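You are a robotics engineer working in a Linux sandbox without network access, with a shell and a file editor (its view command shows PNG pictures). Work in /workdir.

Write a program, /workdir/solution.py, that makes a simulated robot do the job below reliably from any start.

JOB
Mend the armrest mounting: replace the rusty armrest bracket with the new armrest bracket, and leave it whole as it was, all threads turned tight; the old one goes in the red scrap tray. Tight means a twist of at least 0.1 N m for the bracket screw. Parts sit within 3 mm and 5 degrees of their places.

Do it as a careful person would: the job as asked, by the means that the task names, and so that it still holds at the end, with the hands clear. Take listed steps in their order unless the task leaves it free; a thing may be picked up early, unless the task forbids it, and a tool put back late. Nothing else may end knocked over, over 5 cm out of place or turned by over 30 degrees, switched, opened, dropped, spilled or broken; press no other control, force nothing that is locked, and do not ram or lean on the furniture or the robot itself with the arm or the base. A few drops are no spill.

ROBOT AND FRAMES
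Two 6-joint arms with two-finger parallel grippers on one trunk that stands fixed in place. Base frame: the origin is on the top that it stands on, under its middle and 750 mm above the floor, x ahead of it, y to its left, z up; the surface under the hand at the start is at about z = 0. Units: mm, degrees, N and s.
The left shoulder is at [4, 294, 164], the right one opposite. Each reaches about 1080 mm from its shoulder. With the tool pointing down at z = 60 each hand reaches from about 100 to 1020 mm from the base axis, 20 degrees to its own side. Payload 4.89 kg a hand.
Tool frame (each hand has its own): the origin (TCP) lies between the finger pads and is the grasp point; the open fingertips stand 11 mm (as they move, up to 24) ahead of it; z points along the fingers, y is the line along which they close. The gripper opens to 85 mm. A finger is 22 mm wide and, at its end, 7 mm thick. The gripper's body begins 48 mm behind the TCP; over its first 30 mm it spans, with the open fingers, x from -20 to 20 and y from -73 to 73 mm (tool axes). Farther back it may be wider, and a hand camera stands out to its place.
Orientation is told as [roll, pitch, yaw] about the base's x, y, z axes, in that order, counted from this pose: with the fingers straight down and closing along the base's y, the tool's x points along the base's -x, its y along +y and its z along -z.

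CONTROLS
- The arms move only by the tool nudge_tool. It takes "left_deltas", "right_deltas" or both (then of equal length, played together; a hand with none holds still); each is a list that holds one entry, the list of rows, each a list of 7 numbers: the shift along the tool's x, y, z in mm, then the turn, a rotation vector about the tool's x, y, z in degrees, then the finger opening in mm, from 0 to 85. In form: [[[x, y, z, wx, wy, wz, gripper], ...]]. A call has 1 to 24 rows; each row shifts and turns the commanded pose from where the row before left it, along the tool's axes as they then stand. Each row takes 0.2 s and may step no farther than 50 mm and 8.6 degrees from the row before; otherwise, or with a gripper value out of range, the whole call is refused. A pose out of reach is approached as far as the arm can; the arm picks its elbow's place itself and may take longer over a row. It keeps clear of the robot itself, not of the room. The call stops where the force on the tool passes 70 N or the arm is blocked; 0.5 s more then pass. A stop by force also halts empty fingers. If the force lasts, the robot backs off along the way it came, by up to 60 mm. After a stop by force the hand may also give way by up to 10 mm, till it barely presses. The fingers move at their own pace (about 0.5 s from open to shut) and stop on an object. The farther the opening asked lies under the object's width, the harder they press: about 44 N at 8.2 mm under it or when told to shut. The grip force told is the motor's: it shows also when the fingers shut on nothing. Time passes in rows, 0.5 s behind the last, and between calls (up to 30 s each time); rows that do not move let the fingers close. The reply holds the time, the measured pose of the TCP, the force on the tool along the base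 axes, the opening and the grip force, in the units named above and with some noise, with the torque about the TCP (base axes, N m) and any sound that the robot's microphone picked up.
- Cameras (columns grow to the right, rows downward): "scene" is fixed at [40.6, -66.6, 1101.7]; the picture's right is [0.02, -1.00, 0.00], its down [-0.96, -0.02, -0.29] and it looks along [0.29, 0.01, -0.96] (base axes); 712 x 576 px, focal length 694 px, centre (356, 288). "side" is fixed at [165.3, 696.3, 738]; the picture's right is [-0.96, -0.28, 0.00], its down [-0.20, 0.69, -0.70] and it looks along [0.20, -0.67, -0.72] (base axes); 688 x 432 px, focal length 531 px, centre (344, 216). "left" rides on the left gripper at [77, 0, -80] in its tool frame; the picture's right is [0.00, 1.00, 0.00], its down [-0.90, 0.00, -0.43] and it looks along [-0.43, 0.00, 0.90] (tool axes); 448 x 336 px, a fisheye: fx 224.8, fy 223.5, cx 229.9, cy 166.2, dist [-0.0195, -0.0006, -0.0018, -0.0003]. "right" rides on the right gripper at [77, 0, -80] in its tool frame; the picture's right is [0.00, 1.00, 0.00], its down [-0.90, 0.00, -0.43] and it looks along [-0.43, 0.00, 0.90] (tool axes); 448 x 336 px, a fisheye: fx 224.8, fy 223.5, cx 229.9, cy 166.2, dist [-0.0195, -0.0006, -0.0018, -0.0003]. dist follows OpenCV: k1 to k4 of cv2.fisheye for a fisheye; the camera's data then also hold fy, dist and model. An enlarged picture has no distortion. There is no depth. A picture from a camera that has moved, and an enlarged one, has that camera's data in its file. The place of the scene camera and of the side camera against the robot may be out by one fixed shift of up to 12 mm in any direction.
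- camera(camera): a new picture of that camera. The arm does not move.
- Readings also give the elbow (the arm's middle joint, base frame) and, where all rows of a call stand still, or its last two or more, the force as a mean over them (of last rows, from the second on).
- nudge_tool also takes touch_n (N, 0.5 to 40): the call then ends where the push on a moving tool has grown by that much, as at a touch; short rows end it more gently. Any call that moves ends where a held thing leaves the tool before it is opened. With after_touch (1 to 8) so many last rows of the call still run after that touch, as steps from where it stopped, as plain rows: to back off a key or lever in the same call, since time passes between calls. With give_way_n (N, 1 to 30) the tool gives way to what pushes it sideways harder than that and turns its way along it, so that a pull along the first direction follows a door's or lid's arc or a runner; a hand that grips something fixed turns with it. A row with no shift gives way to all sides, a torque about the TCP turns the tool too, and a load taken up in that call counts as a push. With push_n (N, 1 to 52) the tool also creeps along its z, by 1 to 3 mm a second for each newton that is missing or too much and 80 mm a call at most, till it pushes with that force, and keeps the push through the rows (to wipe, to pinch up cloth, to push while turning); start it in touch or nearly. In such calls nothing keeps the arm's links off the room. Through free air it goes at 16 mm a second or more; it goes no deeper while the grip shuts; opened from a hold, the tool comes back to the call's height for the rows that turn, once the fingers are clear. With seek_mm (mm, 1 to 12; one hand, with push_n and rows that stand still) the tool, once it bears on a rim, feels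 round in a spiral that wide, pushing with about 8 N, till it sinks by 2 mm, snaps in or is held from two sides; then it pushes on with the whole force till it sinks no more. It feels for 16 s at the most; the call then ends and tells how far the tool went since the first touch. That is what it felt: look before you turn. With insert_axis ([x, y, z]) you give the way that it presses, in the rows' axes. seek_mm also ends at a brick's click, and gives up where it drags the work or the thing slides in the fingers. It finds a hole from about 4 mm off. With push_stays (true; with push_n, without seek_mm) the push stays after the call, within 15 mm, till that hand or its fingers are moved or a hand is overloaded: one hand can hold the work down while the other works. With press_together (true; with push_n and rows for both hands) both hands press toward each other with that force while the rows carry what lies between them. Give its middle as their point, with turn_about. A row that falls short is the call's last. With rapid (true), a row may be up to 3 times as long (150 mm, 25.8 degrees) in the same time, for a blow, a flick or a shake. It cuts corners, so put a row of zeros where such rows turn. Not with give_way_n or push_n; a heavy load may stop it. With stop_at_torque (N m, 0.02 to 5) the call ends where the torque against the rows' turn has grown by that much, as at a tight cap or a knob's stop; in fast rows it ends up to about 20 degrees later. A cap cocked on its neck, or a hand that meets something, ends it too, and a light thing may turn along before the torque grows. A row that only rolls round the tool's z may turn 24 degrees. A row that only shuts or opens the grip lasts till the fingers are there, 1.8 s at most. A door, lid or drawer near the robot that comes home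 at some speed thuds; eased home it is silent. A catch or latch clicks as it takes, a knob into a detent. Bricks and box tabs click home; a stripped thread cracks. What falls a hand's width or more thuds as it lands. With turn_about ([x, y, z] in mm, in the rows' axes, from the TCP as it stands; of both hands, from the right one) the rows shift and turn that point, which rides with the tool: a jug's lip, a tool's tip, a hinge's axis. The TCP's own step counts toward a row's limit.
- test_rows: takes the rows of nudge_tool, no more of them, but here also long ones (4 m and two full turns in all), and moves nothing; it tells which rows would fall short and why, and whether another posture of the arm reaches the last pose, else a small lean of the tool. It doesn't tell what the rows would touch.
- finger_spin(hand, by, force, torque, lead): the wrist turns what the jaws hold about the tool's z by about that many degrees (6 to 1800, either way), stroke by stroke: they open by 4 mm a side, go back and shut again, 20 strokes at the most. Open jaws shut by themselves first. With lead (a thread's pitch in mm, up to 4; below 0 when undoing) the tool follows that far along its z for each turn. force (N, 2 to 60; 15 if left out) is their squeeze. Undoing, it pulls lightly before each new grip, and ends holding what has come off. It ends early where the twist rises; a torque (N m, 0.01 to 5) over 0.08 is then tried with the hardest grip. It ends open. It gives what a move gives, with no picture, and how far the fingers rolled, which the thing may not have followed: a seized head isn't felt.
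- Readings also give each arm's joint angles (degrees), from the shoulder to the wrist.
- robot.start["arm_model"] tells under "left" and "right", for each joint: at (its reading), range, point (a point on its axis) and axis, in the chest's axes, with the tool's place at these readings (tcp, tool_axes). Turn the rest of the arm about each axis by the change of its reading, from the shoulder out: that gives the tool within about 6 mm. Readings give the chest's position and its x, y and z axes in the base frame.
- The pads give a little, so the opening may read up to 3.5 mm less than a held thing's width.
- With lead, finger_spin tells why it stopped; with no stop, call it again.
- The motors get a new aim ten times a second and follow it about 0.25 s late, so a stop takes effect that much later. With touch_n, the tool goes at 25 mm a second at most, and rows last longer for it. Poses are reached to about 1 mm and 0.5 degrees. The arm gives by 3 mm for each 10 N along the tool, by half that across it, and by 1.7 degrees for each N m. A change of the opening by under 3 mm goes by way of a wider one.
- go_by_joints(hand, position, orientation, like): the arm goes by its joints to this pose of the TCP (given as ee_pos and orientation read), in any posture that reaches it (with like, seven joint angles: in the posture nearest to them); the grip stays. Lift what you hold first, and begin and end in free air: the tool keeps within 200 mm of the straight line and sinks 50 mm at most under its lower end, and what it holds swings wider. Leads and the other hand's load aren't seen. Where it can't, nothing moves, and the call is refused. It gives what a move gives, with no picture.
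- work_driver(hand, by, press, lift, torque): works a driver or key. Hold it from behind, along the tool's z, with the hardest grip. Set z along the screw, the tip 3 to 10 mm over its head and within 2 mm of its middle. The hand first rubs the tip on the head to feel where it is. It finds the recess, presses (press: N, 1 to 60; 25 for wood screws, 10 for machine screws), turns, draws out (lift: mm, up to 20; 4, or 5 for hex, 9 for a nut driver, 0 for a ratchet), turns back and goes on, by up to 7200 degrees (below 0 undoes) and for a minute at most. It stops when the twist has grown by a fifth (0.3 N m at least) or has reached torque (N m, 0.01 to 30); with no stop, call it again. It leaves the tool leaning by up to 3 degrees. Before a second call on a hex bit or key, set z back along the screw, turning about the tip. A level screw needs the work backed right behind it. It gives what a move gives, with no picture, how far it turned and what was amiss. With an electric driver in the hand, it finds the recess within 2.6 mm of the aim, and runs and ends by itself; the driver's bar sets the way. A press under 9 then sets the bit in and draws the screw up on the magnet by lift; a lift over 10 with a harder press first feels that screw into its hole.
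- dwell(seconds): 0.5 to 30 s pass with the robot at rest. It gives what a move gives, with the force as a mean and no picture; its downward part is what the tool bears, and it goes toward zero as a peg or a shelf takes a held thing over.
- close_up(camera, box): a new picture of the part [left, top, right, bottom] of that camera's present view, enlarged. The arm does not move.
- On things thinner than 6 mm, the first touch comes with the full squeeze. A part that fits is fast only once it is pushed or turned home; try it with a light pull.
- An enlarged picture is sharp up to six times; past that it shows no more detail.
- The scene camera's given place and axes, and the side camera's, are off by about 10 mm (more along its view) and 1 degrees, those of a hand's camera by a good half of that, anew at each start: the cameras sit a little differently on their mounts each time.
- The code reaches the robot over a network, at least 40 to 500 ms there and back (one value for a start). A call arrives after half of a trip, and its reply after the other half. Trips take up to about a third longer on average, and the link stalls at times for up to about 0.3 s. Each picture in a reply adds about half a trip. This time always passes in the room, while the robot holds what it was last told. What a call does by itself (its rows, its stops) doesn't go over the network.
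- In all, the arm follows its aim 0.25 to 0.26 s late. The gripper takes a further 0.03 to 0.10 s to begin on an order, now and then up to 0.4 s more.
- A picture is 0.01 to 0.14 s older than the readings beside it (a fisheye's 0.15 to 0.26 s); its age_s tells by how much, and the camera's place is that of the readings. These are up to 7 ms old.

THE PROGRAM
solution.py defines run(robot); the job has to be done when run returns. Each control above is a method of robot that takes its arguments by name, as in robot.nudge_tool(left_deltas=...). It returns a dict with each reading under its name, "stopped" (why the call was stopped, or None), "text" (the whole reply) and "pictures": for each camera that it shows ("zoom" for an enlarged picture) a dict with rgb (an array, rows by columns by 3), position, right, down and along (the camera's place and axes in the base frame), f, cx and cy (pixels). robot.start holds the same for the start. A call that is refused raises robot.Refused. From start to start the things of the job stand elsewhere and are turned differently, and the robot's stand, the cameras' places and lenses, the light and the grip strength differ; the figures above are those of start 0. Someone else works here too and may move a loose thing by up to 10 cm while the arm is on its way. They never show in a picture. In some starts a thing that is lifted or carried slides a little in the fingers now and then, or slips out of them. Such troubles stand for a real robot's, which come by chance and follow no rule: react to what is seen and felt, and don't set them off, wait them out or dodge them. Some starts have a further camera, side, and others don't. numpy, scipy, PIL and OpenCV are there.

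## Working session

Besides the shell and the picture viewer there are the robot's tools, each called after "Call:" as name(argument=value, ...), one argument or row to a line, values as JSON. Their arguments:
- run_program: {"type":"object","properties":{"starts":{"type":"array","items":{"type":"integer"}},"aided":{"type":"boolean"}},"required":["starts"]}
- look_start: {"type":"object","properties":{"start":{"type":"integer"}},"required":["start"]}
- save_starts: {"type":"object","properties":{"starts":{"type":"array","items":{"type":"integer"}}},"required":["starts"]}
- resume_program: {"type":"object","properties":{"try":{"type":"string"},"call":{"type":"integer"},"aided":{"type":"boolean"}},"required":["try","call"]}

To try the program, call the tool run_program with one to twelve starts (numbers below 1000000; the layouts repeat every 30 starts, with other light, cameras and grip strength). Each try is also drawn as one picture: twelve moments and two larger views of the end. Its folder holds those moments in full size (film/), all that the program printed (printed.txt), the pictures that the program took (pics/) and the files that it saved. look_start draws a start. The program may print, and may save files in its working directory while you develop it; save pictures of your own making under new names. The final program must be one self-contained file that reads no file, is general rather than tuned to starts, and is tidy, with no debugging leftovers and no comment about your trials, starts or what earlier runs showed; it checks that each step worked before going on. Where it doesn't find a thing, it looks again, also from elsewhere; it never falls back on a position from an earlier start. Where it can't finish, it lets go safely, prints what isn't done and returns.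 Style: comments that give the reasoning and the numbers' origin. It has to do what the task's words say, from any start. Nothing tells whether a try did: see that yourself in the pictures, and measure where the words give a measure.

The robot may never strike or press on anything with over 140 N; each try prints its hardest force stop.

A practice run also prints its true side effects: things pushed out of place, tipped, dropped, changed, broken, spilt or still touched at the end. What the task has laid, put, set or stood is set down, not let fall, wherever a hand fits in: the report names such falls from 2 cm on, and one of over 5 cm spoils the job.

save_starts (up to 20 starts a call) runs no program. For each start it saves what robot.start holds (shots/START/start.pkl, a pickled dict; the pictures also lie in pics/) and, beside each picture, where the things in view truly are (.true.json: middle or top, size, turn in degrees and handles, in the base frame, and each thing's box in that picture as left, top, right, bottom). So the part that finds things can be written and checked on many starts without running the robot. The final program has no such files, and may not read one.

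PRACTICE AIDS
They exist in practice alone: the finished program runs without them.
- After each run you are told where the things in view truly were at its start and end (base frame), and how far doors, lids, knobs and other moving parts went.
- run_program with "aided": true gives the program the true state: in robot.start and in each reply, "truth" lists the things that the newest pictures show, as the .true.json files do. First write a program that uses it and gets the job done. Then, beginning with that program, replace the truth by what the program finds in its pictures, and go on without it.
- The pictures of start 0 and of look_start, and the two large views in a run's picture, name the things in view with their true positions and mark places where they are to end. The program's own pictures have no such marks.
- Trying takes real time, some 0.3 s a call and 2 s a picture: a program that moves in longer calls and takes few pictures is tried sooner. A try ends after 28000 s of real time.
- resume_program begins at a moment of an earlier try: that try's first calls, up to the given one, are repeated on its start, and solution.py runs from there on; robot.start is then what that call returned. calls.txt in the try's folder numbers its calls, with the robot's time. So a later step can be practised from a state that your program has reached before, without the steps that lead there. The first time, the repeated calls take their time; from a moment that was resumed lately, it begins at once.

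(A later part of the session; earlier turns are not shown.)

```bash
cd /workdir; sed -n 1,330p src/f_job.py
```

```text
# ----------------------------------------------------------------------- the job

def leaning(grasp, leans=(0, 10, 15, 20, 25)):
    """A grasp, then the same with the hand leant about its closing line, as near the arm's foot it must be."""
    return [grasp @ turn(y=angle) for angle in leans]


def tilts(*angles):
    """No tilt, and tilts by each of these angles to all sides, about 8 degrees apart."""
    return [np.eye(4)] + [turn(*apply(turn(z=side), [angle, 0, 0])) for angle in angles
                          for side in np.linspace(0, 360, 4 * round(angle / 5 + 0.5), endpoint=False)]


def stray_grasps(pose):
    """Hand poses that take a screw at this pose, the handiest first, each with its opening and the width that it holds.

    The first for a lying screw takes its head by the pads' corner, so that the shank sticks out, away from the camera.
    The first for one that stands on its head leans, so that leaning the other way lays it on its side.
    """
    head, middle, shank = apply(pose, [(0, 0, -2.5), (0, 0, -SCREW_LENGTH / 2), (0, 0, 3 - SCREW_LENGTH)])
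    yaws = (0, -90, 90, -30, 30, -60, 60)
    # The hand's lean and its shift along the pads; the pads' lower corner stays over the ground.
    leans = [(0, 0), (0, -6), (0, 6), (25, -6), (-25, 6), (0, -9), (0, 9), (40, -7.5), (-40, 7.5), (55, -8.5)]
    if lean(pose) < 40:
        holds = [(head, yaw) for yaw in yaws]
    elif lean(pose) > 140:
        holds, leans = [(shank, yaw) for yaw in yaws], [(-30, 0)] + leans
    else:
        along, leans = bearing(shank - head), leans[1::-1] + leans[2:]
        holds = [(head, along), (head, along + 180)] + [(middle, yaw) for yaw in (along + 90, along - 90, *yaws)]
    for (angle, aside), (point, yaw) in product(leans, holds):
        grasp = level(point, yaw) @ turn(y=angle) @ shift(aside, 0, fingertip(11) - 4) @ DOWN
        x, y, z = apply(inv(grasp) @ pose, SCREW.points).T
        inside = (abs(x) < 11) & (z < fingertip(11))
        width = 11 if np.mean(inside[SCREW.owner == 0]) > 0.2 else 6  # the head's, or the shank's
        if abs(wrap(yaw)) < 96 and grasp[0, 2] > -0.45:  # camera and wrist stay back from the leaflet ahead
            yield grasp @ shift(y=(y[inside].min() + y[inside].max()) / 2), np.ptp(y[inside]) + 9, width


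# Grasps, as hand poses in the thing's frame. The fingertips stop 2 to 3 mm over what lies under them.
# A bracket hangs by its socket, far from its middle, so 30 mm of the pads hold it against swinging.
COVER_GRASPS = leaning(shift(z=28) @ DOWN, (0,))
BRACKET_GRASPS = leaning(level([0, SOCKET_Y, 16], 90) @ DOWN, (0, -10, -15, -20, -25))
DRIVER_GRASPS = leaning(shift(z=-19) @ DOWN)
SCREW_GRASP = shift(z=18.6) @ DOWN
SCREW_SQUEEZE = 5.0  # the opening asked for on a head of 11 mm: about 30 N
SCREW_TIP = (0, 0, -SCREW_LENGTH)
# How a stray screw may rest: on its tip, on its head, or on the rims of both.
ATTITUDES = [np.eye(4), turn(x=180)] + [turn(z=yaw) @ turn(y=-75) for yaw in range(0, 360, 10)]
# What it may rest on: the table, the tray, the block, the bracket on its rest, the seat, the plate, the cover.
FLOORS = np.array([0, TRAY_FLOOR, BLOCK_HEIGHT, REST_Z, SEAT_Z, MOUNT_Z, SEAT_Z + COVER_HEIGHT])
RUN_IN = 75.0  # so far the hand comes along its fingers, which leads in under the bracket's socket
# As far as the gripper's body can lean over the seat. A hole takes the 12 degrees that a lying screw then still leans.
STAND_UP = turn(y=63) @ DOWN
COVER_PARK, SPARE_PLACE = shift(40, -110, -PLATE), shift(20, -195)  # free places on the seat, in the mount's frame
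MEETING = level([420, 40, 449], 45)  # the driver's pose when the right hand comes to its bar
RIGHT_PARK = level([480, -480, 400]) @ DOWN
LOOSE = HEAD_HEIGHT + THREAD  # the head's top over the plate, when the screw is not turned in
PARKED = SCREW_LENGTH - BLOCK_BORE  # the head's top over the block
TIGHT = 0.17  # N m: the 0.1 asked for, and a margin for the noise of two readings
RECESS = 2.0  # how deep the bit sits in a head


class Job(Handler):

    def __init__(self, robot):
        super().__init__(robot)
        self.helper = Arm(robot, 'right')
        self.helper_camera = Camera(self.helper)
        lying = [raised(LYING, z) for z in (SEAT_Z, 0)]
        self.mount = Thing('armrest mounting', COVERED, [MOUNT_Z])
        self.cover = Thing('cover', COVER, [SEAT_Z, MOUNT_Z + 8, 0], (-90, 90))
        self.rusty = Thing('rusty bracket', RUSTY, [MOUNT_Z] + lying)
        self.new = Thing('new bracket', NEW, [REST_Z] + lying)
        self.block = Thing('screw block', BLOCK, [BLOCK_HEIGHT], (-180, 0))
        self.tray = Thing('red tray', TRAY, [TRAY_Z], (-90, 90))
        self.driver = Thing('electric driver', DRIVER, [DRIVER_Z], (-45, 45))
        self.stand = Thing("driver's stand", STAND, [STAND_Z], (-90, 90))
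        self.screws = [Thing('screw', SCREW, [SEAT_Z]) for _ in SCREW_HOLES]
        # For each screw that stands in a hole: the thing with the hole, and the head's pose in its frame.
        self.homes = {screw: (self.mount, shift(x, 0, HEAD_HEIGHT)) for screw, x in zip(self.screws, SCREW_HOLES)}
        self.fumbles = []  # the grasps at a stray screw that have just failed
        self.way = None  # whether the driver's bar was last seen set to drive in

    def screens(self):
        screens = [(SCREW, base.pose @ head) for base, head in self.homes.values() if base.pose is not None]
        return screens + ([(BARE, self.mount.pose)] if self.mount.shape in (RUSTY, NEW) else [])

    def reaches(self, goal):
        """Also keeps the wrist, which feels no touch, 45 mm over the new bracket and as far from both drivers."""
        line = self.arm.wrist_line(goal)
        if line[0, 2] < REST_Z + SOCKET_TOP + 45:
            return False
        if self.driver.pose is not None:
            outside = np.abs(apply(inv(self.driver.pose), line) - [40, 0, -113]) - [61, 21, 113]
            if norm(np.maximum(outside, 0), axis=1).min() < 45:
                return False
        return super().reaches(goal)

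    def steps(self):
        """The steps in their order: what each does, its method and that method's arguments."""
        yield 'the things found', self.get_bearings
        yield 'the cover taken off', self.cover_off
        for k, screw in enumerate(self.screws):
            yield f'screw {k + 1} undone', self.drive, screw, False
        yield 'the driver put back', self.return_driver
        for k, screw in enumerate(self.screws):
            yield f'screw {k + 1} taken out', self.move_screw, screw, self.block, shift(BLOCK_HOLES[k]), PARKED
        yield 'the rusty bracket in the tray', self.scrap_rusty
        yield 'the new bracket on the pins', self.fit_new
        for k, screw in reversed(list(enumerate(self.screws))):
            yield f'screw {k + 1} put in', self.move_screw, screw, self.mount, shift(SCREW_HOLES[k]), LOOSE
        for k, screw in enumerate(self.screws):
            yield f'screw {k + 1} driven tight', self.drive, screw, True
        yield 'the driver put back', self.return_driver
        yield 'the cover put on', self.cover_on

    def give_up(self):
        """Sets down what is still held, by touch, and takes the hand clear."""
        try:
            if self.check_hold() and self.load is self.driver:
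                self.persist(self.return_driver, tries=2)
        except Unfinished:
            pass
        try:
            if self.check_hold():
                x, y = (self.mount.pose @ SPARE_PLACE)[:2, 3]
                self.go(level([x, y, self.height()]) @ DOWN)
                self.arm.move(at_height(self.arm.aim, SEAT_Z + 20), pace=5, touch=6)
                self.release(self.arm.pose @ self.grip)
            self.arm.move(at_height(self.arm.aim, max(300, self.arm.aim[2, 3])))
        except Trouble as trouble:
            print('the hand could not be taken clear:', trouble)

    # ------------------------------------------------------------ looking round

    def get_bearings(self):
        self.arm.opening = 60
        self.arm.move(at_height(self.arm.aim, 420))
        self.helper.move(at_height(self.helper.aim, RIGHT_PARK[2, 3]), RIGHT_PARK)
        if not self.camera.mount.any():
            self.calibrate()
        # Everything is found before anything is undone, and while the hand is empty and its view free.
        things = self.mount, self.new, self.tray, self.driver
        for picture in self.wide_looks(LOOKOUTS):
            for thing in things:
                if thing.pose is None:
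                    thing.pose = self.sight(thing, picture)
            if all(thing.pose is not None for thing in things):
                return
        raise Trouble('not seen: ' + ', '.join(thing.name for thing in things if thing.pose is None))

    def calibrate(self):
        """Learns how the camera sits on the hand, from looks at the block from several sides."""
        middle = self.survey(self.block, 250)[:3, 3]
        views = []
        # Yaw, pitch, distance and side step. The side steps lead away from the leaflet behind the block.
        for yaw, pitch, distance, side in ((0, 0, 190, 0), (-80, 0, 210, -45), (-80, -20, 240, 0), (0, 20, 230, 50),
                                           (80, 0, 210, 45), (80, -20, 300, 0), (0, 0, 330, 0)):
            goal = self.camera.vantage(middle, distance, yaw, 25, pitch) @ shift(y=side)
            if self.arm.reaches(goal, 0):
                self.arm.move(*self.arm.route(goal, 0))
                picture = self.camera.take(middle, 78)
                pose = locate(BLOCK, picture, [self.block.pose @ turn(z=a) for a in range(-6, 7, 2)], 28,
                              [3, 3, 10, 0, 0, 3])
                views += [(picture, pose)] if pose is not None else []
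        if len(views) < 5:
            raise Trouble('too few looks showed the screw block')
        mount, self.block.pose, share = calibrate(BLOCK, *zip(*views), BLOCK_HEIGHT)
        if share < 0.6:
            raise Trouble('the looks at the screw block do not agree')
        self.camera.mount = mount

    # ---------------------------------------------------------------- the cover

    def beside(self, seat, offset):
        """A vantage for find(): the load is held at this offset from its seat, and leaves the view free."""
        return lambda pose: pose @ shift(*offset) @ seat @ inv(self.grip)

    def cover_off(self):
        if self.cover.pose is None:
            self.cover.pose = self.survey(self.mount)
        if not self.load:
            self.pick(self.cover, COVER_GRASPS, 32, 40)
            self.lift(30)
        self.set_down(self.mount.pose @ COVER_PARK, 0, 8)
        self.mount.shape = RUSTY

    def cover_on(self):
        arm = self.arm
        if not self.load:
            self.pick(self.cover, COVER_GRASPS, 32, 40)
            self.lift(30)
        mount = self.find(self.mount, self.beside(np.eye(4), (60, -65, 70)))
        self.inspect()  # here, over the dark seat: over the bracket, its edges would pass for the cover's
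        self.go(raised(mount, PIN_TOP + 12) @ inv(self.grip))
        arm.move(raised(mount, PIN_TOP + 6) @ inv(self.grip), pace=5)
        # The cover fits its pins closely, and is fast once it has snapped onto them.
        arm.sound = ''
        self.lower(self.grip[:3, 3], mount[:3, 3], PIN_TOP, 4, 4)
        if 'snap' not in arm.sound:
            arm.nudge([arm.aim] * 4, push_n=15, seek_mm=3)
        if not self.check_hold() or (arm.pose @ self.grip)[2, 3] > mount[2, 3] + 5:
            raise Trouble('the cover has not gone onto its pins')
        self.release(mount)
        if 'snap' not in arm.sound:
            self.press(raised(mount, COVER_HEIGHT))
        miss = between(mount, self.survey(self.cover, 180))
        if norm(miss[:3]) > 3 or norm(miss[3:]) > 3 or 'snap' not in arm.sound:
            raise Trouble('the cover has not snapped into its place')

    def press(self, top):
        """Presses on a place with the shut fingers."""
        arm = self.arm
        arm.fingers(0)
        arm.move(raised(top, fingertip(0) + 10) @ DOWN, pace=10)
        arm.move(raised(top, fingertip(0) - 4) @ DOWN, pace=3, touch=5)
        arm.nudge([arm.aim] * 8, push_n=30)
        arm.rise(40)
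        arm.fingers(60)

    # ------------------------------------------------------------- the brackets

    def scrap_rusty(self):
        if not self.load:
            if self.rusty.pose is None:
                self.rusty.pose = self.mount.pose
            self.pick(self.rusty, BRACKET_GRASPS, 48, 45)
            self.lift(35)
        self.mount.shape = BARE

        def side(tray):
            """The turn that puts the socket, and so the hand, on the side away from the driver."""
            return 180 * ((inv(tray) @ self.driver.pose)[1, 3] > 0)

        def vantage(tray):
            # The bracket leaves the view free straight under the camera.
            goal = self.camera.vantage(tray[:3, 3], 270, heading(tray) + 90 + side(tray), 0)
            return self.reachable(shift(out) @ goal for out in (0, 50, 100, 150))

        tray = self.find(self.tray, vantage)
        self.inspect()
        # Held level, the bracket keeps the wrist over the driver's top. Near the arm's foot the hand has to lean out.
        seats = [tray @ turn(y=tilt) @ turn(z=side(tray)) @ shift(y=-25) for tilt in (0, 4, 8, 12, 16)]
        seats = [raised(seat, TRAY_FLOOR - apply(seat, RUSTY.points)[:, 2].min()) for seat in seats]
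        goal = shift(8) @ self.reachable(shift(-8) @ seat @ inv(self.grip) for seat in seats)
        self.set_down(goal @ self.grip, TRAY_Z, 8)
        self.arm.rise(150, pace=45)
        inside = between(self.survey(self.tray, 340), self.survey(self.rusty, 340))
        if abs(inside[0]) > 30 or abs(inside[1]) > 50:
            raise Trouble('the rusty bracket is not in the tray')

    def fit_new(self):
        if not self.load:
            self.pick(self.new, BRACKET_GRASPS, 48, 45)
            self.lift(35)
        mount = self.find(self.mount, self.beside(np.eye(4), (0, 50, 45)))
        self.set_down(mount, PIN_TOP + PLATE, 4, force=6)
        miss = between(mount, self.survey(self.new))
        if norm(miss[:3]) > 2.5 or norm(miss[3:]) > 3:
            raise Trouble('the new bracket is not in its place')
        self.mount.shape, self.mount.pose = NEW, at_height(level(self.new.pose[:3, 3], heading(self.new.pose)), MOUNT_Z)

    # --------------------------------------------------------------- the screws

    def over_hole(self, base, hole):
        """Brings the fingers over a hole, and gives the hole's pose as seen from there."""
        def vantage(pose):
            # The fingers hide what lies ahead of them, so they stand past the thing's middle.
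            x, y, z = (pose @ hole)[:3, 3]
            return level([max(x, pose[0, 3] + 30), y, z + 65]) @ DOWN
        return level((self.find(base, vantage) @ hole)[:3, 3])

    def stands(self, hole, height):
        """Whether a screw stands in this hole, upright or leaning, with its head at this height."""
        pivot = raised(hole, -3)
        guesses = [pivot @ tilt @ shift(z=height + 3) for tilt in tilts(7, 13, 19)]
        pose = locate(SCREW, self.camera.take(guesses[0][:3, 3], 14), guesses, 5, [1, 1, 0, 3, 3, 0], 0.66)
        return pose is not None and norm(apply(pose, [0, 0, -height - 3]) - pivot[:3, 3]) < 2.5

    def see_load(self, last, pads):
        if self.load.shape is not SCREW:
            return super().see_load(last, pads)
        # A screw is too small for its size to tell its distance, so its depth in the fingers is kept.
        # Its tip is seen to about 1.5 mm, no better than the grip tells it, so only a clear change counts.
        picture, head = self.camera.take(apply(last, SCREW.points), 6), shift(z=-HEAD_HEIGHT / 2)
        near, share = fit(SCREW, picture, last, [1, 1, 0, 1.5, 1.5, 0])
        pose = near if share > 0.55 else None
        if share < 0.72:
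            guesses = [last @ head @ tilt @ inv(head) for tilt in tilts(8, 16, 24, 32, 40)]
            other = locate(SCREW, picture, guesses, 6, [1, 1, 0, 4, 4, 0], max(0.6, share + 0.12))
            pose = pose if other is None else other
        if pose is None:
            return None
        moved = norm(apply(pose - last, SCREW_TIP)) > 2 or lean(inv(last) @ pose) > 7
        return pose if moved else last

    def at_home(self, screw):
        """Whether a screw stands in the hole in which it was left. If not, it counts as strayed."""
        if screw not in self.homes:
            return False
        base, head = self.homes[screw]
        self.arm.opening = 11 + SCREW_PLAY
        for yaw in (0, -35):
            hole = self.over_hole(base, at_height(head, 0))
            screw.pose = raised(hole, head[2, 3])
            self.go(raised(hole, 50) @ turn(z=yaw) @ DOWN)
            if self.stands(hole, head[2, 3]):
                return True
        del self.homes[screw]
        return False

    def take_screw(self, screw):
        """Sees to it that the screw hangs upright in the fingers."""
        if self.load and self.attempt >= 2:  # it sits badly, so it is better taken anew
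            self.lay_out()
        for _ in range(5):
            if not self.load and self.at_home(screw):
                self.seize(screw, screw.pose @ SCREW_GRASP, 11, SCREW_SQUEEZE)
                self.lift(22)
                del self.homes[screw]
            elif not self.load:
                self.recover(screw)
            if lean(DOWN @ self.grip) < 20:
                return
            if lean(STAND_UP @ self.grip) < 22 and apply(self.grip, SCREW_TIP)[0] < -16:  # 5 mm past the pads
                self.stand_up(screw)
            else:
```

```bash
cd /workdir; sed -n 331,600p src/f_job.py; cat hooks.py
```

```text
                self.lay_out()
        raise Trouble('the screw has not come upright')

    def insert(self, hole, height, attitude):
        """Stands the screw that is held in a hole, with its head at this height."""
        depth = SCREW_LENGTH - height
        self.set_down(raised(hole, -depth) @ attitude @ shift(z=SCREW_LENGTH), depth, depth - 2.5, SCREW_TIP, force=3)

    def move_screw(self, screw, base, hole, height):
        self.take_screw(screw)
        place = self.over_hole(base, hole)
        self.insert(place, height, np.eye(4))
        self.homes[screw] = base, raised(hole, height)
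        if not self.stands(place, height) and not self.at_home(screw):
            raise Trouble('the screw does not stand in its hole')

    # ------------------------------------------------- a screw that has got away

    def brass_spots(self, screw):
        """Places where wide looks from two sides agree on a speck of brass that is none of the other screws."""
        others = np.array([pose[:3, 3] for shape, pose in self.screens() if shape is SCREW]).reshape(-1, 3)
        mirrors = NEW.solids[2:] if self.mount.shape is NEW else NEW.solids

        def telling(eye, sight):
            """Wood mirrored in the new bracket looks like brass, but on the seat its plate may hold the screw."""
            ray = apply(inv(self.new.pose), eye + np.outer(np.arange(350, 700, 2), sight))
            mirrored = any(solid.holds(ray, 2).any() for solid in mirrors)
            return not mirrored and all(norm(np.cross(others - eye, sight), axis=1) > 9)

        near = screw.pose[:2, 3] + [(0, 0), (0, 120), (-90, -60), (80, 60), (0, 240)]
        drivers, earlier = apply(self.driver.pose, [40, 0, 0])[:2], []
        for picture in self.wide_looks([*near, *LOOKOUTS], 220):
            size = 11 * picture.focal / (picture.eye[2] - SEAT_Z / 2)
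            lines = [(picture.eye, sight) for sight in picture.specks(size, 9) if telling(picture.eye, sight)]
            for line, other in product(lines, earlier):
                if norm(np.cross(line[1], other[1])) > 0.12:  # else the crossing tells no height
                    spot, miss = crossing([line, other])
                    # A close look needs 200 mm of room from the drivers, whose yellow also passes for brass.
                    if miss < 2 and -12 < spot[2] < MOUNT_Z + SOCKET_TOP + 15 and norm(spot[:2] - drivers) > 200:
                        yield spot
            earlier += lines

    def obstacles(self):
        """The solids that stand round the work, each with the pose of its thing."""
        things = [(thing.shape, thing.pose) for thing in (self.mount, self.block, self.cover, self.new)]
        return [(solid, pose) for shape, pose in things + self.screens() + [(SEAT, self.mount.pose)]
                for solid in shape.solids]

    def close_looks(self, spot):
        """Pictures of a spot from three sides, as far apart as a free view allows; slanting, if it is overhung."""
        def free(goal, spare):
            eye = (goal @ self.camera.offset)[:3, 3]
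            point = spot + 6 * UP + spare * unit((eye - spot) * [1, 1, 0])
            hidden = any(solid.hides(*apply(inv(pose), [point, eye])) for solid, pose in self.obstacles())
            return not hidden and eye[0] < max(spot[0] + 5, self.block.pose[0, 3] + 70)  # farther on is the leaflet

        # The hand's pitch, the distance that this needs, and how much of the spot may be hidden.
        for pitch, farther, spare in ((0, 0, 0), (15, 40, 0), (15, 40, 14)):
            goals = [self.camera.vantage(spot, max(230, 240 - spot[2]) + farther, yaw, 27, pitch)
                     for yaw in range(-150, 91, 15)]
            goals = [goal for goal in goals if free(goal, spare)]
            if len(goals) >= 5:
                break
        for goal in [goals[1], goals[len(goals) // 2], goals[-2]] if len(goals) >= 5 else []:
            if self.reaches(goal):
                self.go(goal)
                yield self.camera.take(spot, 24)

    def find_stray(self, screw):
        self.arm.opening, tried = 60, []
        for spot in self.brass_spots(screw):
            if any(norm(spot - other) < 12 for other in tried):
                continue
            tried.append(spot)
            pictures = list(self.close_looks(spot))
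            guesses = [shift(*spot) @ attitude @ shift(z=SCREW_LENGTH / 2) for attitude in ATTITUDES]
            pose = match_brass(SCREW, pictures, guesses, 15) if pictures else None
            # A mirror image rests on nothing.
            if pose is not None and np.abs(apply(pose, SCREW.points)[:, 2].min() - FLOORS).min() < 3.5:
                return pose
        raise Unfinished('a screw is lost')

    def clashes(self, grasp, opening):
        """How many points of the hand would meet the things that are known, on its way to a grasp."""
        way = [raised(grasp @ shift(z=-off), up) for off, up in ((0, 3), (25, 0), (50, 0), (RUN_IN, 0), (RUN_IN, 35))]
        points = np.vstack([apply(pose, hand_points(round(opening))) for pose in way])
        return sum(np.sum(solid.holds(apply(inv(pose), points), 1.0)) for solid, pose in self.obstacles())

    def recover(self, screw):
        """Finds a stray screw and picks it up as it stands or lies, by a grasp that has room."""
        def drawbacks(choice):
            return self.clashes(*choice[:2]) + sum(10 * (norm(between(choice[0], old)) < 20) for old in self.fumbles)

        arm, screw.pose = self.arm, self.find_stray(screw)
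        for grasp, opening, width in sorted(stray_grasps(screw.pose), key=drawbacks):
            ready = grasp @ shift(z=-RUN_IN)
            over = at_height(ready, max(ready[2, 3], self.height() + 20))
            if self.reaches(grasp) and self.reaches(over):
                self.fumbles.append(grasp)
                arm.opening = opening
                self.go(over)
                if arm.move(ready, pace=5, touch=12):
                    raise Trouble('the hand met something on the way to the screw')
                if lean(screw.pose) < 1:  # a screw that is round has no heading of its own
                    screw.pose = level(screw.pose[:3, 3], heading(grasp))
                self.seize(screw, grasp, width, width - 6.0)
                arm.move(grasp @ shift(z=-15), pace=3)
                arm.move(ready, pace=10)
                self.fumbles.clear()
                return
        raise Unfinished('a screw lies out of reach')

    def lay_out(self):
        """Lays the screw that is held in the middle of the seat: on its side, its tip away from the robot."""
        def drawbacks(hand):
            tip = -(hand @ self.grip)[:3, 2]
            return round(3 * abs(tip[2] + 0.1)), tip[0] < 0.7 * norm(tip[:2])

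        # Within these leans the gripper's body and its camera stay over the parked cover.
        arm, place = self.arm, raised(self.mount.pose @ SPARE_PLACE, 50)[:3, 3]
        hands = [level(place, yaw) @ turn(y=angle) @ DOWN
                 for angle in (0, 25, -25, 50) for yaw in sorted(range(-150, 121, 30), key=abs)]
        hand = self.reachable(sorted(hands, key=drawbacks))
        self.go(hand)
        arm.move(raised(hand, -35), pace=2, touch=3)
        arm.fingers(self.width + SCREW_PLAY)
        self.load.pose, self.load = arm.pose @ self.grip, None
        arm.rise(50)

    def stand_up(self, screw):
        """Stands a screw that is held lying in the bracket's near hole, which is free while one is on its way.

        The hand leans over, camera up and away from the shoulder, so that the wrist stays high.
        """
        hole = shift(SCREW_HOLES[0])
        place = self.over_hole(self.mount, hole)
        self.arm.rise(90, pace=30)
        hand = self.reachable(raised(place, 20) @ turn(z=yaw) @ STAND_UP @ shift(z=-20)
                              for yaw in (-90, -70, -110, -45))
        held = hand @ self.grip
        self.insert(place, LOOSE, shift(*-held[:3, 3]) @ held)
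        self.homes[screw] = self.mount, raised(hole, LOOSE)
        self.arm.rise(90, pace=30)

    # --------------------------------------------------------------- the driver

    def take_driver(self):
        if not self.load:
            self.pick(self.driver, DRIVER_GRASPS, 42, 65)
            self.stand.pose = at_height(self.driver.pose, STAND_Z)
            self.lift(DRIVER_Z - 20)

    def return_driver(self):
        self.take_driver()
        seat = shift(z=DRIVER_Z - STAND_Z)
        self.go(raised(self.stand.pose @ seat, DRIVER_Z - 20) @ inv(self.grip))
        stand = self.find(self.stand, self.beside(seat, (12, 0, STAND_BORE + 30)))
        self.set_down(stand @ seat, STAND_BORE, 8, (0, 0, -DRIVER_LENGTH), force=6)

    def set_bar(self, inward):
        """The right hand pushes the driver's bar across: with its green end in, it drives in."""
        helper = self.helper
        self.go(MEETING @ inv(self.grip))
        self.inspect()
        # The open fingers come level round the bar, 3 mm under its middle to stay clear of the body.
        fork = self.arm.pose @ self.grip @ shift(z=-BAR_DEPTH - 3) @ turn(y=-80) @ DOWN
        ready = fork @ shift(z=-120)
        helper.move(shift(60, -60, 0) @ ready, ready)

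        def drives_in():
            picture = self.helper_camera.take(fork[:3, 3], 45)
            red, green = (np.sum(picture.likeness(picture.rgb, colour) > 0.75) for colour in (RED, GREEN))
            return bool(red > green)

        self.way = drives_in()
        if self.way != inward:
            helper.move(fork, pace=20)
            helper.move(fork @ shift(y=-21 if inward else 21), pace=1.5, touch=8)
            helper.move(fork, ready, pace=20)
            self.way = drives_in()
        helper.move(shift(60, -60, 0) @ ready, RIGHT_PARK)
        if self.way != inward:
            raise Trouble("the driver's bar has not gone across")

    def drive(self, screw, inward):
        """Sets the bit in a screw's recess and presses, which starts the motor, till the screw moves no more."""
        self.take_driver()
        if self.way != inward:
            self.set_bar(inward)
        arm, head = self.arm, self.homes[screw][1]
        seat = head @ shift(z=DRIVER_LENGTH)
        mount = self.find(self.mount, self.beside(seat, (55, 0, 25)))
        self.go(raised(mount @ seat, 12) @ inv(self.grip))
        self.inspect()
        arm.move(raised(mount @ seat, 7) @ inv(self.grip), pace=5)
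        # The driver's swing between the pads is what the camera tells least well, so a miss is made up along x.
        for aside in (0, -3, 3):
            if self.run_screw(screw, shift(aside) @ mount, inward):
                return
        raise Trouble('the screw has not followed the driver')

    def run_screw(self, screw, mount, inward):
        """One go with the driver. Tells whether the screw has ended where it should."""
        arm, head = self.arm, self.homes[screw][1]
        tip, top = apply(self.grip, [0, 0, -DRIVER_LENGTH]), (mount @ head)[:3, 3]

        def standing():
            """How far the screw stands out of its thread, if the bit is in its recess."""
            return apply(arm.pose, tip)[2] + RECESS - mount[2, 3] - HEAD_HEIGHT

        arm.bring(tip, top + 3 * UP, pace=3)
        self.homes[screw] = self.mount, at_height(head, LOOSE)  # as high as it may stand from now on
        if not arm.bring(tip, top - (head[2, 3] + 2) * UP, pace=1, touch=3):
            raise Trouble('the bit met no screw')
        before = standing()
        stopped = self.drive_in() if inward else self.drive_out()
        after = standing()
        arm.rise(15, pace=5)
        # A bit that rides on the head's rim also stands high, but it does not rise.
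        out = after > (THREAD / 2 if after > before + 2.5 else THREAD - 1)
        if not (after < THREAD / 3 if inward else out):
            return False
        if not stopped:
            raise Trouble('the screw has not come to its stop')
        self.homes[screw] = self.mount, at_height(head, HEAD_HEIGHT if inward else LOOSE)
        return True

    def drive_out(self):
        """Keeps a steady push while the screw rises. Tells whether it has ceased to rise."""
        arm, heights = self.arm, []
        for _ in range(6):
            arm.nudge([arm.aim] * 20, push_n=12, insert_axis=[float(c) for c in -arm.aim[2, :3]])
            heights.append(arm.pose[2, 3])
            if len(heights) > 1 and abs(heights[-1] - heights[-2]) < 0.6:
                return True
        return False

    def drive_in(self):
        """Follows the screw down a millimetre at a time. Tells whether it has come to a stop.

        The motor runs from a push of 7 N on and the arm gives, so the screw sets the pace. Once it is
        home, the twist leaps to about 0.5 N m and lifts the bit out of the recess: the wrist feels that
        twist, or the push that builds up. To push on would only hammer the driver up in the fingers.
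        """
        arm = self.arm
        idle_force, idle_torque, stalls = arm.force[2], arm.torque[2], 0
        for _ in range(20):
            pace = 0 if arm.force[2] - idle_force > 11.5 else 0.25
            arm.nudge([raised(arm.aim, -pace * row) for row in (1, 2, 3, 4)])
            stalls += pace == 0
            if arm.torque[2] - idle_torque > TIGHT or stalls == 2:
                return True
        return False


def run(robot):
    job = Job(robot)
    steps = list(job.steps())
    for done, (words, action, *arguments) in enumerate(steps):
        try:
            job.persist(action, *arguments)
        except Unfinished as reason:
            print('stopped:', reason)
            print('not done:', '; '.join(step[0] for step in steps[done:]))
            job.give_up()
            return
        print('done:', words)
    job.arm.move(at_height(job.arm.aim, 300))


# ---------------------------------------------------------------- dev hooks
import pickle, time
np.set_printoptions(precision=1, suppress=True, linewidth=200)
class Spy:
    def __init__(s, robot):
        s.robot = robot; s.start = robot.start; s.last = robot.start; s.Refused = robot.Refused; s.n = 0; s.calls = 0; s.truth = robot.start.get('truth'); s.tag = ''
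        if 'left' not in s.start.get('pictures', {}):
            s.start = dict(s.start, pictures={h: robot.camera(camera=h)['pictures'][h] for h in ('left', 'right')})
        if 'arm_model' not in s.start: s.start['arm_model'] = dict(left=dict(point=[[60, 420, 0]]), right=dict(point=[[60, -420, 0]]))
    def __getattr__(s, name):
        def call(**k):
            r = getattr(s.robot, name)(**k); s.calls += 1
            if 'left_ee_pos' in r: s.last = r
            if name == 'close_up':
                s.n += 1; s.truth = r.get('truth'); p = r['pictures']['zoom']
                d = dict(p, last={a: b for a, b in s.last.items() if a not in ('pictures', 'truth')}, truth=s.truth, mount=MOUNT[0], cast=CAST[k['camera']], side=k['camera'])
                d['rgb'] = cv2.imencode('.png', p['rgb'])[1]
                pickle.dump(d, open('p%03d.pkl' % s.n, 'wb'))
            elif name != 'test_rows':
                for l in r['text'].split('\n'):
                    if l.startswith('heard'): print('      >', l, 't', r['t'])
            return r
        return call
    def st(s, tag='', h='left'):
        l = s.last; print('     ', tag, 't', l['t'], l[h+'_ee_pos'], l[h+'_orientation'], 'F', l[h+'_wrist_force'], 'T', l[h+'_ft_torque'], 'gap', l[h+'_finger_gap'], (l['stopped'] or '')[-40:] if tag not in ('touch',) else '')
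MOUNT = [np.zeros(6)]
SPY = [None]; CAST = {}
_cinit = Camera.__init__
def cinit(self, arm): _cinit(self, arm); CAST[arm.side] = self.cast
Camera.__init__ = cinit
NAMES = {id(v): k for k, v in list(globals().items()) if isinstance(v, Shape)}
def true_poses(shape):
    n = NAMES[id(shape)]; out = []
    for t in SPY[0].truth or []:
        if 'centre' not in t: continue
        c = np.array(t['centre'], float); y = t.get('yaw', 0); m = t['name']
        if (m == 'armrest bracket' and n == 'NEW') or (m == 'rusty armrest bracket' and n in ('RUSTY', 'COVERED')): out.append((c, (0, 25, 4), t))
        if m == 'screw cover' and n == 'COVER': out.append((c, (0, 0, 8.5), t))
        if m == 'screw block' and n == 'BLOCK': out.append((c, (0, 0, -6), t))
        if m == 'red scrap tray' and n == 'TRAY': out.append((c, (0, 0, -12.5), t))
        if m == 'tool block' and n == 'STAND': out.append((c, (42, 0, -35), t))
        if m == 'typist seat' and n == 'BARE': out.append((c, (0, -155, -32), t))
        if m == 'bracket screw' and n == 'SCREW': out.append((c, (0, 0, -7.5), t))
        if m == 'electric cross screwdriver shaft' and n == 'DRIVER' and t.get('pivot'): out.append((np.array(t['pivot'], float), (0, 0, -220), t))
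    return out
_fit = fit; LASTFIT = []
def fit(*a, **k):
    r = _fit(*a, **k); LASTFIT.append(round(float(r[1]), 2)); return r
_locate = locate; LOG = []
def locate(shape, picture, guesses, radius, doubt, *more):
    LASTFIT.clear(); t0 = time.process_time(); pose = _locate(shape, picture, guesses, radius, doubt, *more); n = NAMES[id(shape)]; s = SPY[0]
    LOG.append(dict(n=s.n, shape=n, pose=pose, guesses=guesses, radius=radius, doubt=doubt, screens=[(p, [k for k, v in globals().items() if isinstance(v, Shape) and so in v.solids][:1]) for p, so in picture.screens[5:]]))
    pickle.dump(LOG, open('log.pkl', 'wb'))
    ref = pose if pose is not None else guesses[0]; T = sorted(true_poses(shape), key=lambda o: norm(apply(ref, o[1]) - o[0]))
    e = 'err %s tilt %s/%.0f' % (apply(ref, T[0][1]) - T[0][0], T[0][2].get('tilt'), lean(ref)) if T else ''
    tints = [round(picture.tint(apply(ref, p), c), 1) for p, c in shape.patches]
    print('   p%03d' % s.n, n, 'OK' if pose is not None else 'NONE', ref[:3, 3], '%.1f' % heading(ref), [LASTFIT[0], max(LASTFIT)], tints, e)
    return pose
_calibrate = calibrate
def calibrate(*a):
    r = _calibrate(*a); MOUNT[0] = r[0]; print('   calib', r[0], r[1][:3, 3], round(r[2], 2)); return r
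_nudge = Arm.nudge; MOVES = []
def nudge(self, poses, **o):
    g0 = self.gap; a0 = self.aim; p0 = self.pose
    try: r = _nudge(self, poses, **o)
    except Trouble: SPY[0].st('STOP', self.side); raise
    MOVES.append((self.side, a0, p0, poses[-1], self.pose, len(poses), o, r, SPY[0].last['t'], self.force))
    if r or 'push_n' in o or (len(poses) == 1 and g0 - self.gap > 3): SPY[0].st('touch' if r else 'push' if o else 'grip', self.side)
    return r
Arm.nudge = nudge
_release = Handler.release
def release(self, pose):
    print('      release: off', between(pose, self.arm.pose @ self.grip)); _release(self, pose)
Handler.release = release
_run = run
def run(robot):
    import builtins, io, traceback
    SPY[0] = Spy(robot); f = open('dev.txt', 'w'); P = builtins.print
    def pr(*a, **k):
        text = ' '.join(map(str, a))
        if not text.startswith(' '): text += '   [t %.0f, call %d]' % (SPY[0].last['t'], SPY[0].calls)
        P(text, file=f, flush=True)
        if not text.startswith((' ', 'done')): P(text[:170])
    globals()['print'] = pr
    try: _run(SPY[0])
    except Exception: pr(' ' + traceback.format_exc()); pr('CRASH', traceback.format_exc().split('\n')[-2])
    pickle.dump(MOVES, open('moves.pkl', 'wb'))
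_drive_in = Job.drive_in
def drive_in(self):
    n = len(MOVES); r = _drive_in(self); print('      in:', ' '.join('%.1f/%.0f' % (m[4][2, 3], m[9][2]) for m in MOVES[n:]), 'T', self.arm.torque, r); return r
Job.drive_in = drive_in
_run_screw = Job.run_screw
def run_screw(self, screw, mount, inward):
    r = _run_screw(self, screw, mount, inward)
    if not r: print('MISS of the bit')
    return r
Job.run_screw = run_screw
_match = match_brass
def match_brass(shape, pictures, guesses, radius):
    pose = _match(shape, pictures, guesses, radius); s = SPY[0]; ref = pose if pose is not None else guesses[0]
    T = sorted(true_poses(shape), key=lambda o: norm(apply(ref, o[1]) - o[0]))
    print('   p%03d' % s.n, 'BRASS', 'OK' if pose is not None else 'NONE', ref[:3, 3], 'tilt %.0f' % lean(ref), 'to %.0f' % bearing(-ref[:3, 2]), 'err %s tilt %s' % (apply(ref, T[0][1]) - T[0][0], T[0][2].get('tilt')) if T else '')
    return pose
def _say(name):
    f = getattr(Job, name)
    def g(self, *a): print('    --', name, 't', SPY[0].last['t'], 'call', SPY[0].calls); return f(self, *a)
    setattr(Job, name, g)
for _n in ('recover', 'lay_out', 'stand_up'): _say(_n)
```

```bash
cd /workdir; cat src/c_eye.py; cat x13.py; cat sub.py; cat f.sh
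```

```text
# -------------------------------------------------------------------- seeing

def told_pose(data):
    """A camera's pose as its picture's data tell it."""
    pose = shift(*data['position'])
    pose[:3, :3] = Rotation.from_matrix(np.column_stack([data['right'], data['down'], data['along']])).as_matrix()
    return pose


def hue(rgb):
    """The logarithms of red/green and of blue/green; the 4 keeps the grain of dark pixels down."""
    return np.log((rgb[..., ::2] + 4) / (rgb[..., 1:2] + 4))


class Picture:
    """An enlarged (hence pinhole) picture of the hand's camera."""

    def __init__(self, data, tool, gap, mount, cast):
        self.rgb = cv2.GaussianBlur(np.asarray(data['rgb'], np.float32), (0, 0), 0.7)
        self.focal, self.cast = data['f'], cast
        self.centre = np.array([data['cx'], data['cy']]) - 0.5  # from pixel corners to pixel middles
        self.told = told_pose(data)
        self.screens = [(tool, solid) for solid in gripper_solids(gap)]
        self.remount(mount)

    def remount(self, mount):
        """Corrects the camera's told place by the step `mount`."""
        self.pose = self.told @ step(mount)
        self.eye = self.pose[:3, 3]
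        return self

    def behind(self, shape, pose):
        """Notes that this thing hides what lies behind it."""
        self.screens = self.screens + [(pose, solid) for solid in shape.solids]
        return self

    def pixels(self, points):
        local = (points - self.eye) @ self.pose[:3, :3]
        return local[..., :2] / np.maximum(local[..., 2:], 1.0) * self.focal + self.centre

    def sight(self, pixel):
        return self.pose[:3, :3] @ unit(np.r_[pixel - self.centre, self.focal])

    def colours(self, pixels, rgb=None):
        """The colours at a 2-D array of pixels; NaN outside the picture."""
        pixels = np.clip(pixels, -9, 9999).astype(np.float32)
        return cv2.remap(self.rgb if rgb is None else rgb, pixels[..., 0], pixels[..., 1],
                         cv2.INTER_LINEAR, borderValue=(np.nan,) * 3)

    def sees(self, points):
        """Which points are in the frame and not behind the gripper or a noted thing."""
        pixels = self.pixels(points)
        seen = np.all((pixels > 3) & (pixels < np.array(self.rgb.shape[1::-1]) - 4), axis=-1)
        for pose, solid in self.screens:
            seen &= ~solid.hides(apply(inv(pose), points), apply(inv(pose), self.eye))
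        return seen

    def likeness(self, rgb, colour):
        """1 inside a colour's ranges, fading to 0 within 10 % outside. What is overexposed may be of any colour."""
        ratios, (low, high) = hue(rgb) - self.cast, np.log(colour).T
        return np.clip(1 + np.minimum(ratios - low, high - ratios).min(axis=-1) / 0.1, 0.7 * (rgb[..., 1] > 245), 1)

    def tint(self, points, colour):
        """How well the picture shows this colour at these points, 0 to 1; NaN if none is seen."""
        points = points[self.sees(points)]
        if not len(points):
            return np.nan
        return float(np.mean(self.likeness(self.colours(self.pixels(points)[None]), colour)))

    def brass(self, blur):
        """A map of how little red and blue the picture shows beside its green, blurred by so many pixels.

        Brass reads 0.3 to 0.7, the block 0.15, the table under 0.1 even in the shade, grey and rust 0 or less.
        """
        index = -np.sum(hue(cv2.GaussianBlur(self.rgb, (0, 0), blur / 2)) - self.cast, axis=-1)
        return cv2.GaussianBlur(np.clip(index, 0.05, 0.35).astype(np.float32), (0, 0), blur)

    def specks(self, size, count):
        """The lines of sight to the spots, about `size` pixels across, that are more brassy than most round them."""
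        inner = self.brass(size / 4)
        rows, columns = np.indices(inner.shape)
        pixels = np.dstack([columns, rows])
        ring = [self.colours(pixels + offset[:2], inner) for offset in circle(1.1 * size, corners=12)]
        score = np.nan_to_num(inner - np.sort(ring, axis=0)[-3])
        for _ in range(count):
            pixel = pixels.reshape(-1, 2)[np.argmax(score)]
            if score.max() > 0.03:
                yield self.sight(pixel)
            score[norm(pixels - pixel, axis=-1) < 1.2 * size] = 0


class Edges:
    """Where a picture shows the edges of a shape that stands at about `pose`.

    Each visible edge point looks across its edge, `reach` mm to either side, for
    the most marked change of colour; a near change is preferred to a far one.
    """

    def __init__(self, picture, shape, pose, reach):
        self.picture, self.tolerance = picture, shape.tolerance
        index = shape.visible(apply(inv(pose), picture.eye))
        index = index[picture.sees(apply(pose, shape.points[index]))]
        self.points, self.weight = shape.points[index], shape.weights[index]
        world = apply(pose, self.points)
        pixels = picture.pixels(world)
        self.scale = norm(world - picture.eye, axis=1) / picture.focal  # mm a pixel
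        along = unit(picture.pixels(apply(pose, self.points + 0.1 * shape.tangents[index])) - pixels)
        self.across = along @ [[0, 1], [-1, 0]]
        self.found, self.clear = pixels, np.zeros(len(index))
        if not len(index):
            return
        span = max(2.5, reach / np.median(self.scale))
        offsets = np.arange(-np.ceil(2 * span) - 2, np.ceil(2 * span) + 3) / 2
        line = pixels[:, None] + offsets[:, None] * self.across[:, None]
        profile = sum(picture.colours(line + side * along[:, None]) for side in (-1.5, 0, 1.5)) / 3
        # Sensor noise grows with the root of the brightness, so the root evens it out.
        change = np.nan_to_num(norm(np.sqrt(profile[:, 2:]) - np.sqrt(profile[:, :-2]), axis=-1))
        before, here, after = change[:, :-2], change[:, 1:-1], change[:, 2:]
        offsets = offsets[2:-2]
        marked = here / (here + 0.35) * ((here >= before) & (here > after))
        best = np.arange(len(index)), np.argmax(marked * np.exp(-(offsets / span) ** 2), axis=1)
        bend = np.minimum(before[best] + after[best] - 2 * here[best], -1e-6)
        offset = offsets[best[1]] + np.clip((before[best] - after[best]) / bend / 4, -0.25, 0.25)
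        self.found = pixels + offset[:, None] * self.across
        self.clear = np.clip(marked[best] / 0.2 - 0.6, 0, 1)  # grain alone stays under 0.12

    def misses(self, pose):
        """By how many mm the model's edges miss those found."""
        pixels = self.picture.pixels(apply(pose, self.points))
        return np.sum((pixels - self.found) * self.across, axis=1) * self.scale

    def costs(self, pose, slack):
        """The misses, cut down so that a point that took a wrong edge hardly pulls."""
        misses = self.misses(pose) / slack
        return np.sign(misses) * np.sqrt(np.log1p(misses ** 2) * self.clear * self.weight)

    def agreement(self, pose):
        """The share of the model's visible edges that the picture bears out."""
        hits = np.abs(self.misses(pose)) < np.maximum(self.tolerance, self.scale)
        return np.sum(self.weight * self.clear * hits) / max(15.0, self.weight.sum())


def fit(shape, picture, guess, doubt, stages=(1, 1, 2, 3, 4)):
    """The pose near `guess` at which the shape best matches the picture, and how well (0 to 1).

    `doubt` says, in the shape's axes, how far each of the three shifts and three
    turns may be off; 0 holds it fixed. In each of the `stages` the edges look less far.
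    """
    doubt, amounts = np.array(doubt, float), np.zeros(6)
    for reach in shape.spacing / np.array(stages):
        edges = Edges(picture, shape, guess @ step(amounts * doubt), reach)
        amounts = least_squares(lambda trial: np.r_[trial, edges.costs(guess @ step(trial * doubt), reach / 3)],
                                amounts, max_nfev=12).x
    pose = guess @ step(amounts * doubt)
    return pose, edges.agreement(pose)


def search(shape, picture, guesses, radius, count, apart=False):
    """The `count` likeliest poses of a shape (if `apart`, each at another place), with scores from 0 to 1.

    Each of the guesses (which differ in turn or height) is tried at every level
    shift within `radius`. For this the picture is redrawn from straight above,
    once for each height at which the shape has edges or colours.
    """
    middle = guesses[0][:3, 3]
    pixel = norm(picture.eye - middle) / picture.focal
    cell = max(radius / 80, shape.spacing / 2, 1.3 * pixel)
    outline = np.vstack([shape.points] + [points for points, _ in shape.patches])
    extent = max(np.abs(apply(guess, outline) - middle)[:, :2].max() for guess in guesses)
    span, border = int(radius / cell), int(extent / cell) + 2
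    ticks = np.arange(-span - border, span + border + 1) * cell
    grid = np.stack(np.meshgrid(ticks, ticks, 0.0, indexing='ij'), axis=-1)[:, :, 0] + middle
    smooth = cv2.GaussianBlur(picture.rgb, (0, 0), 0.4 * cell / pixel)

    @cache
    def view(height):
        colours = picture.colours(picture.pixels(grid + [0, 0, height * cell]), smooth)
        return colours, *np.gradient(np.sqrt(colours), axis=(0, 1))

    @cache
    def evidence(height, kind):
        """A map of a colour (a pair of ranges), or of edges that run one way (an angle)."""
        colours, dx, dy = view(height)
        if isinstance(kind, tuple):
            return np.nan_to_num(picture.likeness(colours, kind)).astype(np.float32)
        c, s = float(np.cos(np.radians(kind))), float(np.sin(np.radians(kind)))
        change = np.nan_to_num(np.maximum(norm(c * dy - s * dx, axis=-1) - norm(c * dx + s * dy, axis=-1), 0))
        return cv2.GaussianBlur(change / (change + 0.2), (0, 0), 0.7)

    def mean(points, kinds, weights):
        total = np.zeros((2 * span + 1,) * 2, np.float32)
        cells = np.round((points - middle) / cell).astype(int) + [border, border, 0]
        for (i, j, height), kind, weight in zip(cells, kinds, weights):
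            total += weight * evidence(height, kind)[i:i + len(total), j:j + len(total)]
        return total / max(sum(weights), 1e-6)

    scores = []
    for guess in guesses:
        index = shape.visible(apply(inv(guess), picture.eye))
        index = index[::len(index) // 120 + 1]
        points, tangents = apply(guess, shape.points[index]), shape.tangents[index] @ guess[:3, :3].T
        sight = points - picture.eye
        tangents = tangents - sight * tangents[:, 2:] / sight[:, 2:]  # as they run on the map
        angles = np.round(np.degrees(np.arctan2(tangents[:, 1], tangents[:, 0])) / 15) % 12 * 15
        score = mean(points, angles, shape.weights[index])
        for points, colour in shape.patches:
            score *= 0.1 + 0.9 * mean(apply(guess, points), [colour] * len(points), [1] * len(points))
        scores.append(score)
    scores, results = np.array(scores), []
    for _ in range(count):
        k, i, j = np.unravel_index(np.argmax(scores), scores.shape)
        results.append((shift((i - span) * cell, (j - span) * cell) @ guesses[k], float(scores[k, i, j])))
        scores[slice(None) if apart else k, max(i - 6, 0):i + 7, max(j - 6, 0):j + 7] = 0
    return results


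def locate(shape, picture, guesses, radius, doubt, least=0.5):
    """The shape's pose near the guesses, or None unless its colours and `least` of its edges show there."""
    best = None
    for guess in guesses[:1] + [hit for hit, _ in search(shape, picture, guesses, radius, 12)]:
        pose, share = fit(shape, picture, guess, doubt)
        tints = [picture.tint(apply(pose, points), colour) for points, colour in shape.patches]
        if share > least and not any(tint < 0.4 for tint in tints):
            best, least = pose, share
        if least > 0.9:
            break
    return best


def match_brass(shape, pictures, guesses, radius):
    """The guess, shifted by up to `radius`, whose silhouettes cover most brass in the pictures, or None.

    Brass in a silhouette counts for it and anything else against it, so a pose can neither leave brass out nor
    take background in. The lines of sight to the best place in each picture then cross at the thing.
    """
    origin, covers, lines = guesses[0][:3, 3], [], []
    for picture in pictures:
        scale = picture.focal / norm(picture.eye - origin)
        brass = picture.brass(0.4 * scale)
        pixels = np.dstack(np.indices(brass.shape)[::-1])
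        near = norm(pixels - picture.pixels(origin), axis=-1) < radius * scale
        ground, peak = np.median(brass), max(0.25, brass[near].max(initial=0))
        brass = np.minimum((brass - ground) / (peak - ground + 1e-3), 1) - 0.45
        half = int(scale * norm(shape.points, axis=1).max())
        for guess in guesses:
            mask = np.zeros((2 * half + 1,) * 2, np.float32)
            for solid in shape.solids:
                corners = picture.pixels(apply(guess, solid.hull.points)) - picture.pixels(guess[:3, 3]) + half
                cv2.fillConvexPoly(mask, cv2.convexHull(corners.round().astype(np.int32)), 1.0)
            cover = np.where(near, cv2.filter2D(brass, -1, mask) / scale ** 2, -99)
            covers.append(cover.max())
            lines.append((picture.eye, picture.sight(pixels.reshape(-1, 2)[np.argmax(cover)])))
    covers = np.reshape(covers, (len(pictures), -1))
    clear = np.flatnonzero(covers.max(axis=1) > 0.5 * covers.max())  # in the others something hides it
    best = np.argmax(covers[clear].sum(axis=0))
    if len(clear) < 2 or covers.max() < 15:  # mm2; a screw gives 30 to 55
        return None
    place, miss = crossing([lines[k * len(guesses) + best] for k in clear])
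    return shift(*(place - guesses[best][:3, 3])) @ guesses[best] if miss < 2.5 else None


def calibrate(shape, pictures, poses, height):
    """The step that corrects the camera's told place, and the share of edges that bear it out.

    `poses` are where each picture alone puts the same unmoved thing. They differ
    only because the camera sits otherwise than told, and the right step makes
    them one, at the thing's known height.
    """
    doubt = np.array([8, 8, 8, 1, 1, 1, 20, 20, 0, 0.3, 0.3, 5.0])
    amounts, first = np.zeros(12), at_height(poses[0], height)
    edge_sets = [Edges(p, shape, pose, 1.0) for p, pose in zip(pictures, poses)]
    for slack in (10, 1, 0.3, 0.2, 0.2):

        def costs(trial):
            for picture in pictures:
                picture.remount((trial * doubt)[:6])
            pose = first @ step((trial * doubt)[6:])
            return np.concatenate([trial * min(1, 0.3 / slack)] + [e.costs(pose, slack) for e in edge_sets])

        amounts = least_squares(costs, amounts, max_nfev=30).x
        mount, pose = (amounts * doubt)[:6], first @ step((amounts * doubt)[6:])
        edge_sets = [Edges(p.remount(mount), shape, pose, min(3.0, 0.6 + slack)) for p in pictures]
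    return mount, pose, np.median([edges.agreement(pose) for edges in edge_sets])

def run(robot):
    import pickle
    L = pickle.loads(LAY); job = Job(robot); arm = job.arm; arm.move(at_height(arm.aim, 300))
    for k, l in sorted(L.items()):
        c = l['armrest bracket']
        if c is None or norm(np.array(c[:2]) - arm.foot) > 300: continue
        pose = level(c[:3], c[3] + 90) @ shift(0, -25, -4); out = []
        for yaw in (0, 180):
            for a in (0, 10, 15, 20, 25, 30):
                g = pose @ shift(0, SOCKET_Y, 27) @ turn(y=a) @ turn(z=yaw) @ DOWN
                out.append('n' if arm.polar(g)[0] < NEAREST else 'Y' if arm.reaches(g, 150) and arm.reaches(raised(g, 45), 150) else '-')
            out.append(' ')
        c = l['red scrap tray']; o2 = []
        if c:
            tray = level([c[0], c[1], 25], c[3] + 90)
            for a in (0, 4, 8, 12, 16, 20):
                g = tray @ turn(y=a) @ turn(z=180) @ shift(0, 36, 22) @ DOWN
                o2.append('n' if arm.polar(g)[0] < NEAREST else 'Y' if arm.reaches(g, 150) else '-')
        print(k, l['armrest bracket'][:2], ''.join(out), c and c[:2], ''.join(o2))
def sub(f,a,b):
    s=open(f).read(); assert s.count(a)==1,(f,a,s.count(a)); open(f,'w').write(s.replace(a,b))
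def cut(f,a,b,new):
    s=open(f).read(); i=s.index(a); j=s.index(b,i); open(f,'w').write(s[:i]+new+s[j:])
G,S,C,A,H,J=['src/'+n+'.py' for n in ('a_geo','b_shapes','c_eye','d_arm','e_handler','f_job')]
#!/bin/sh
sed -e 's/  */ /g' -e 's/\[ /[/g' | cut -c1-${1:-140}
```

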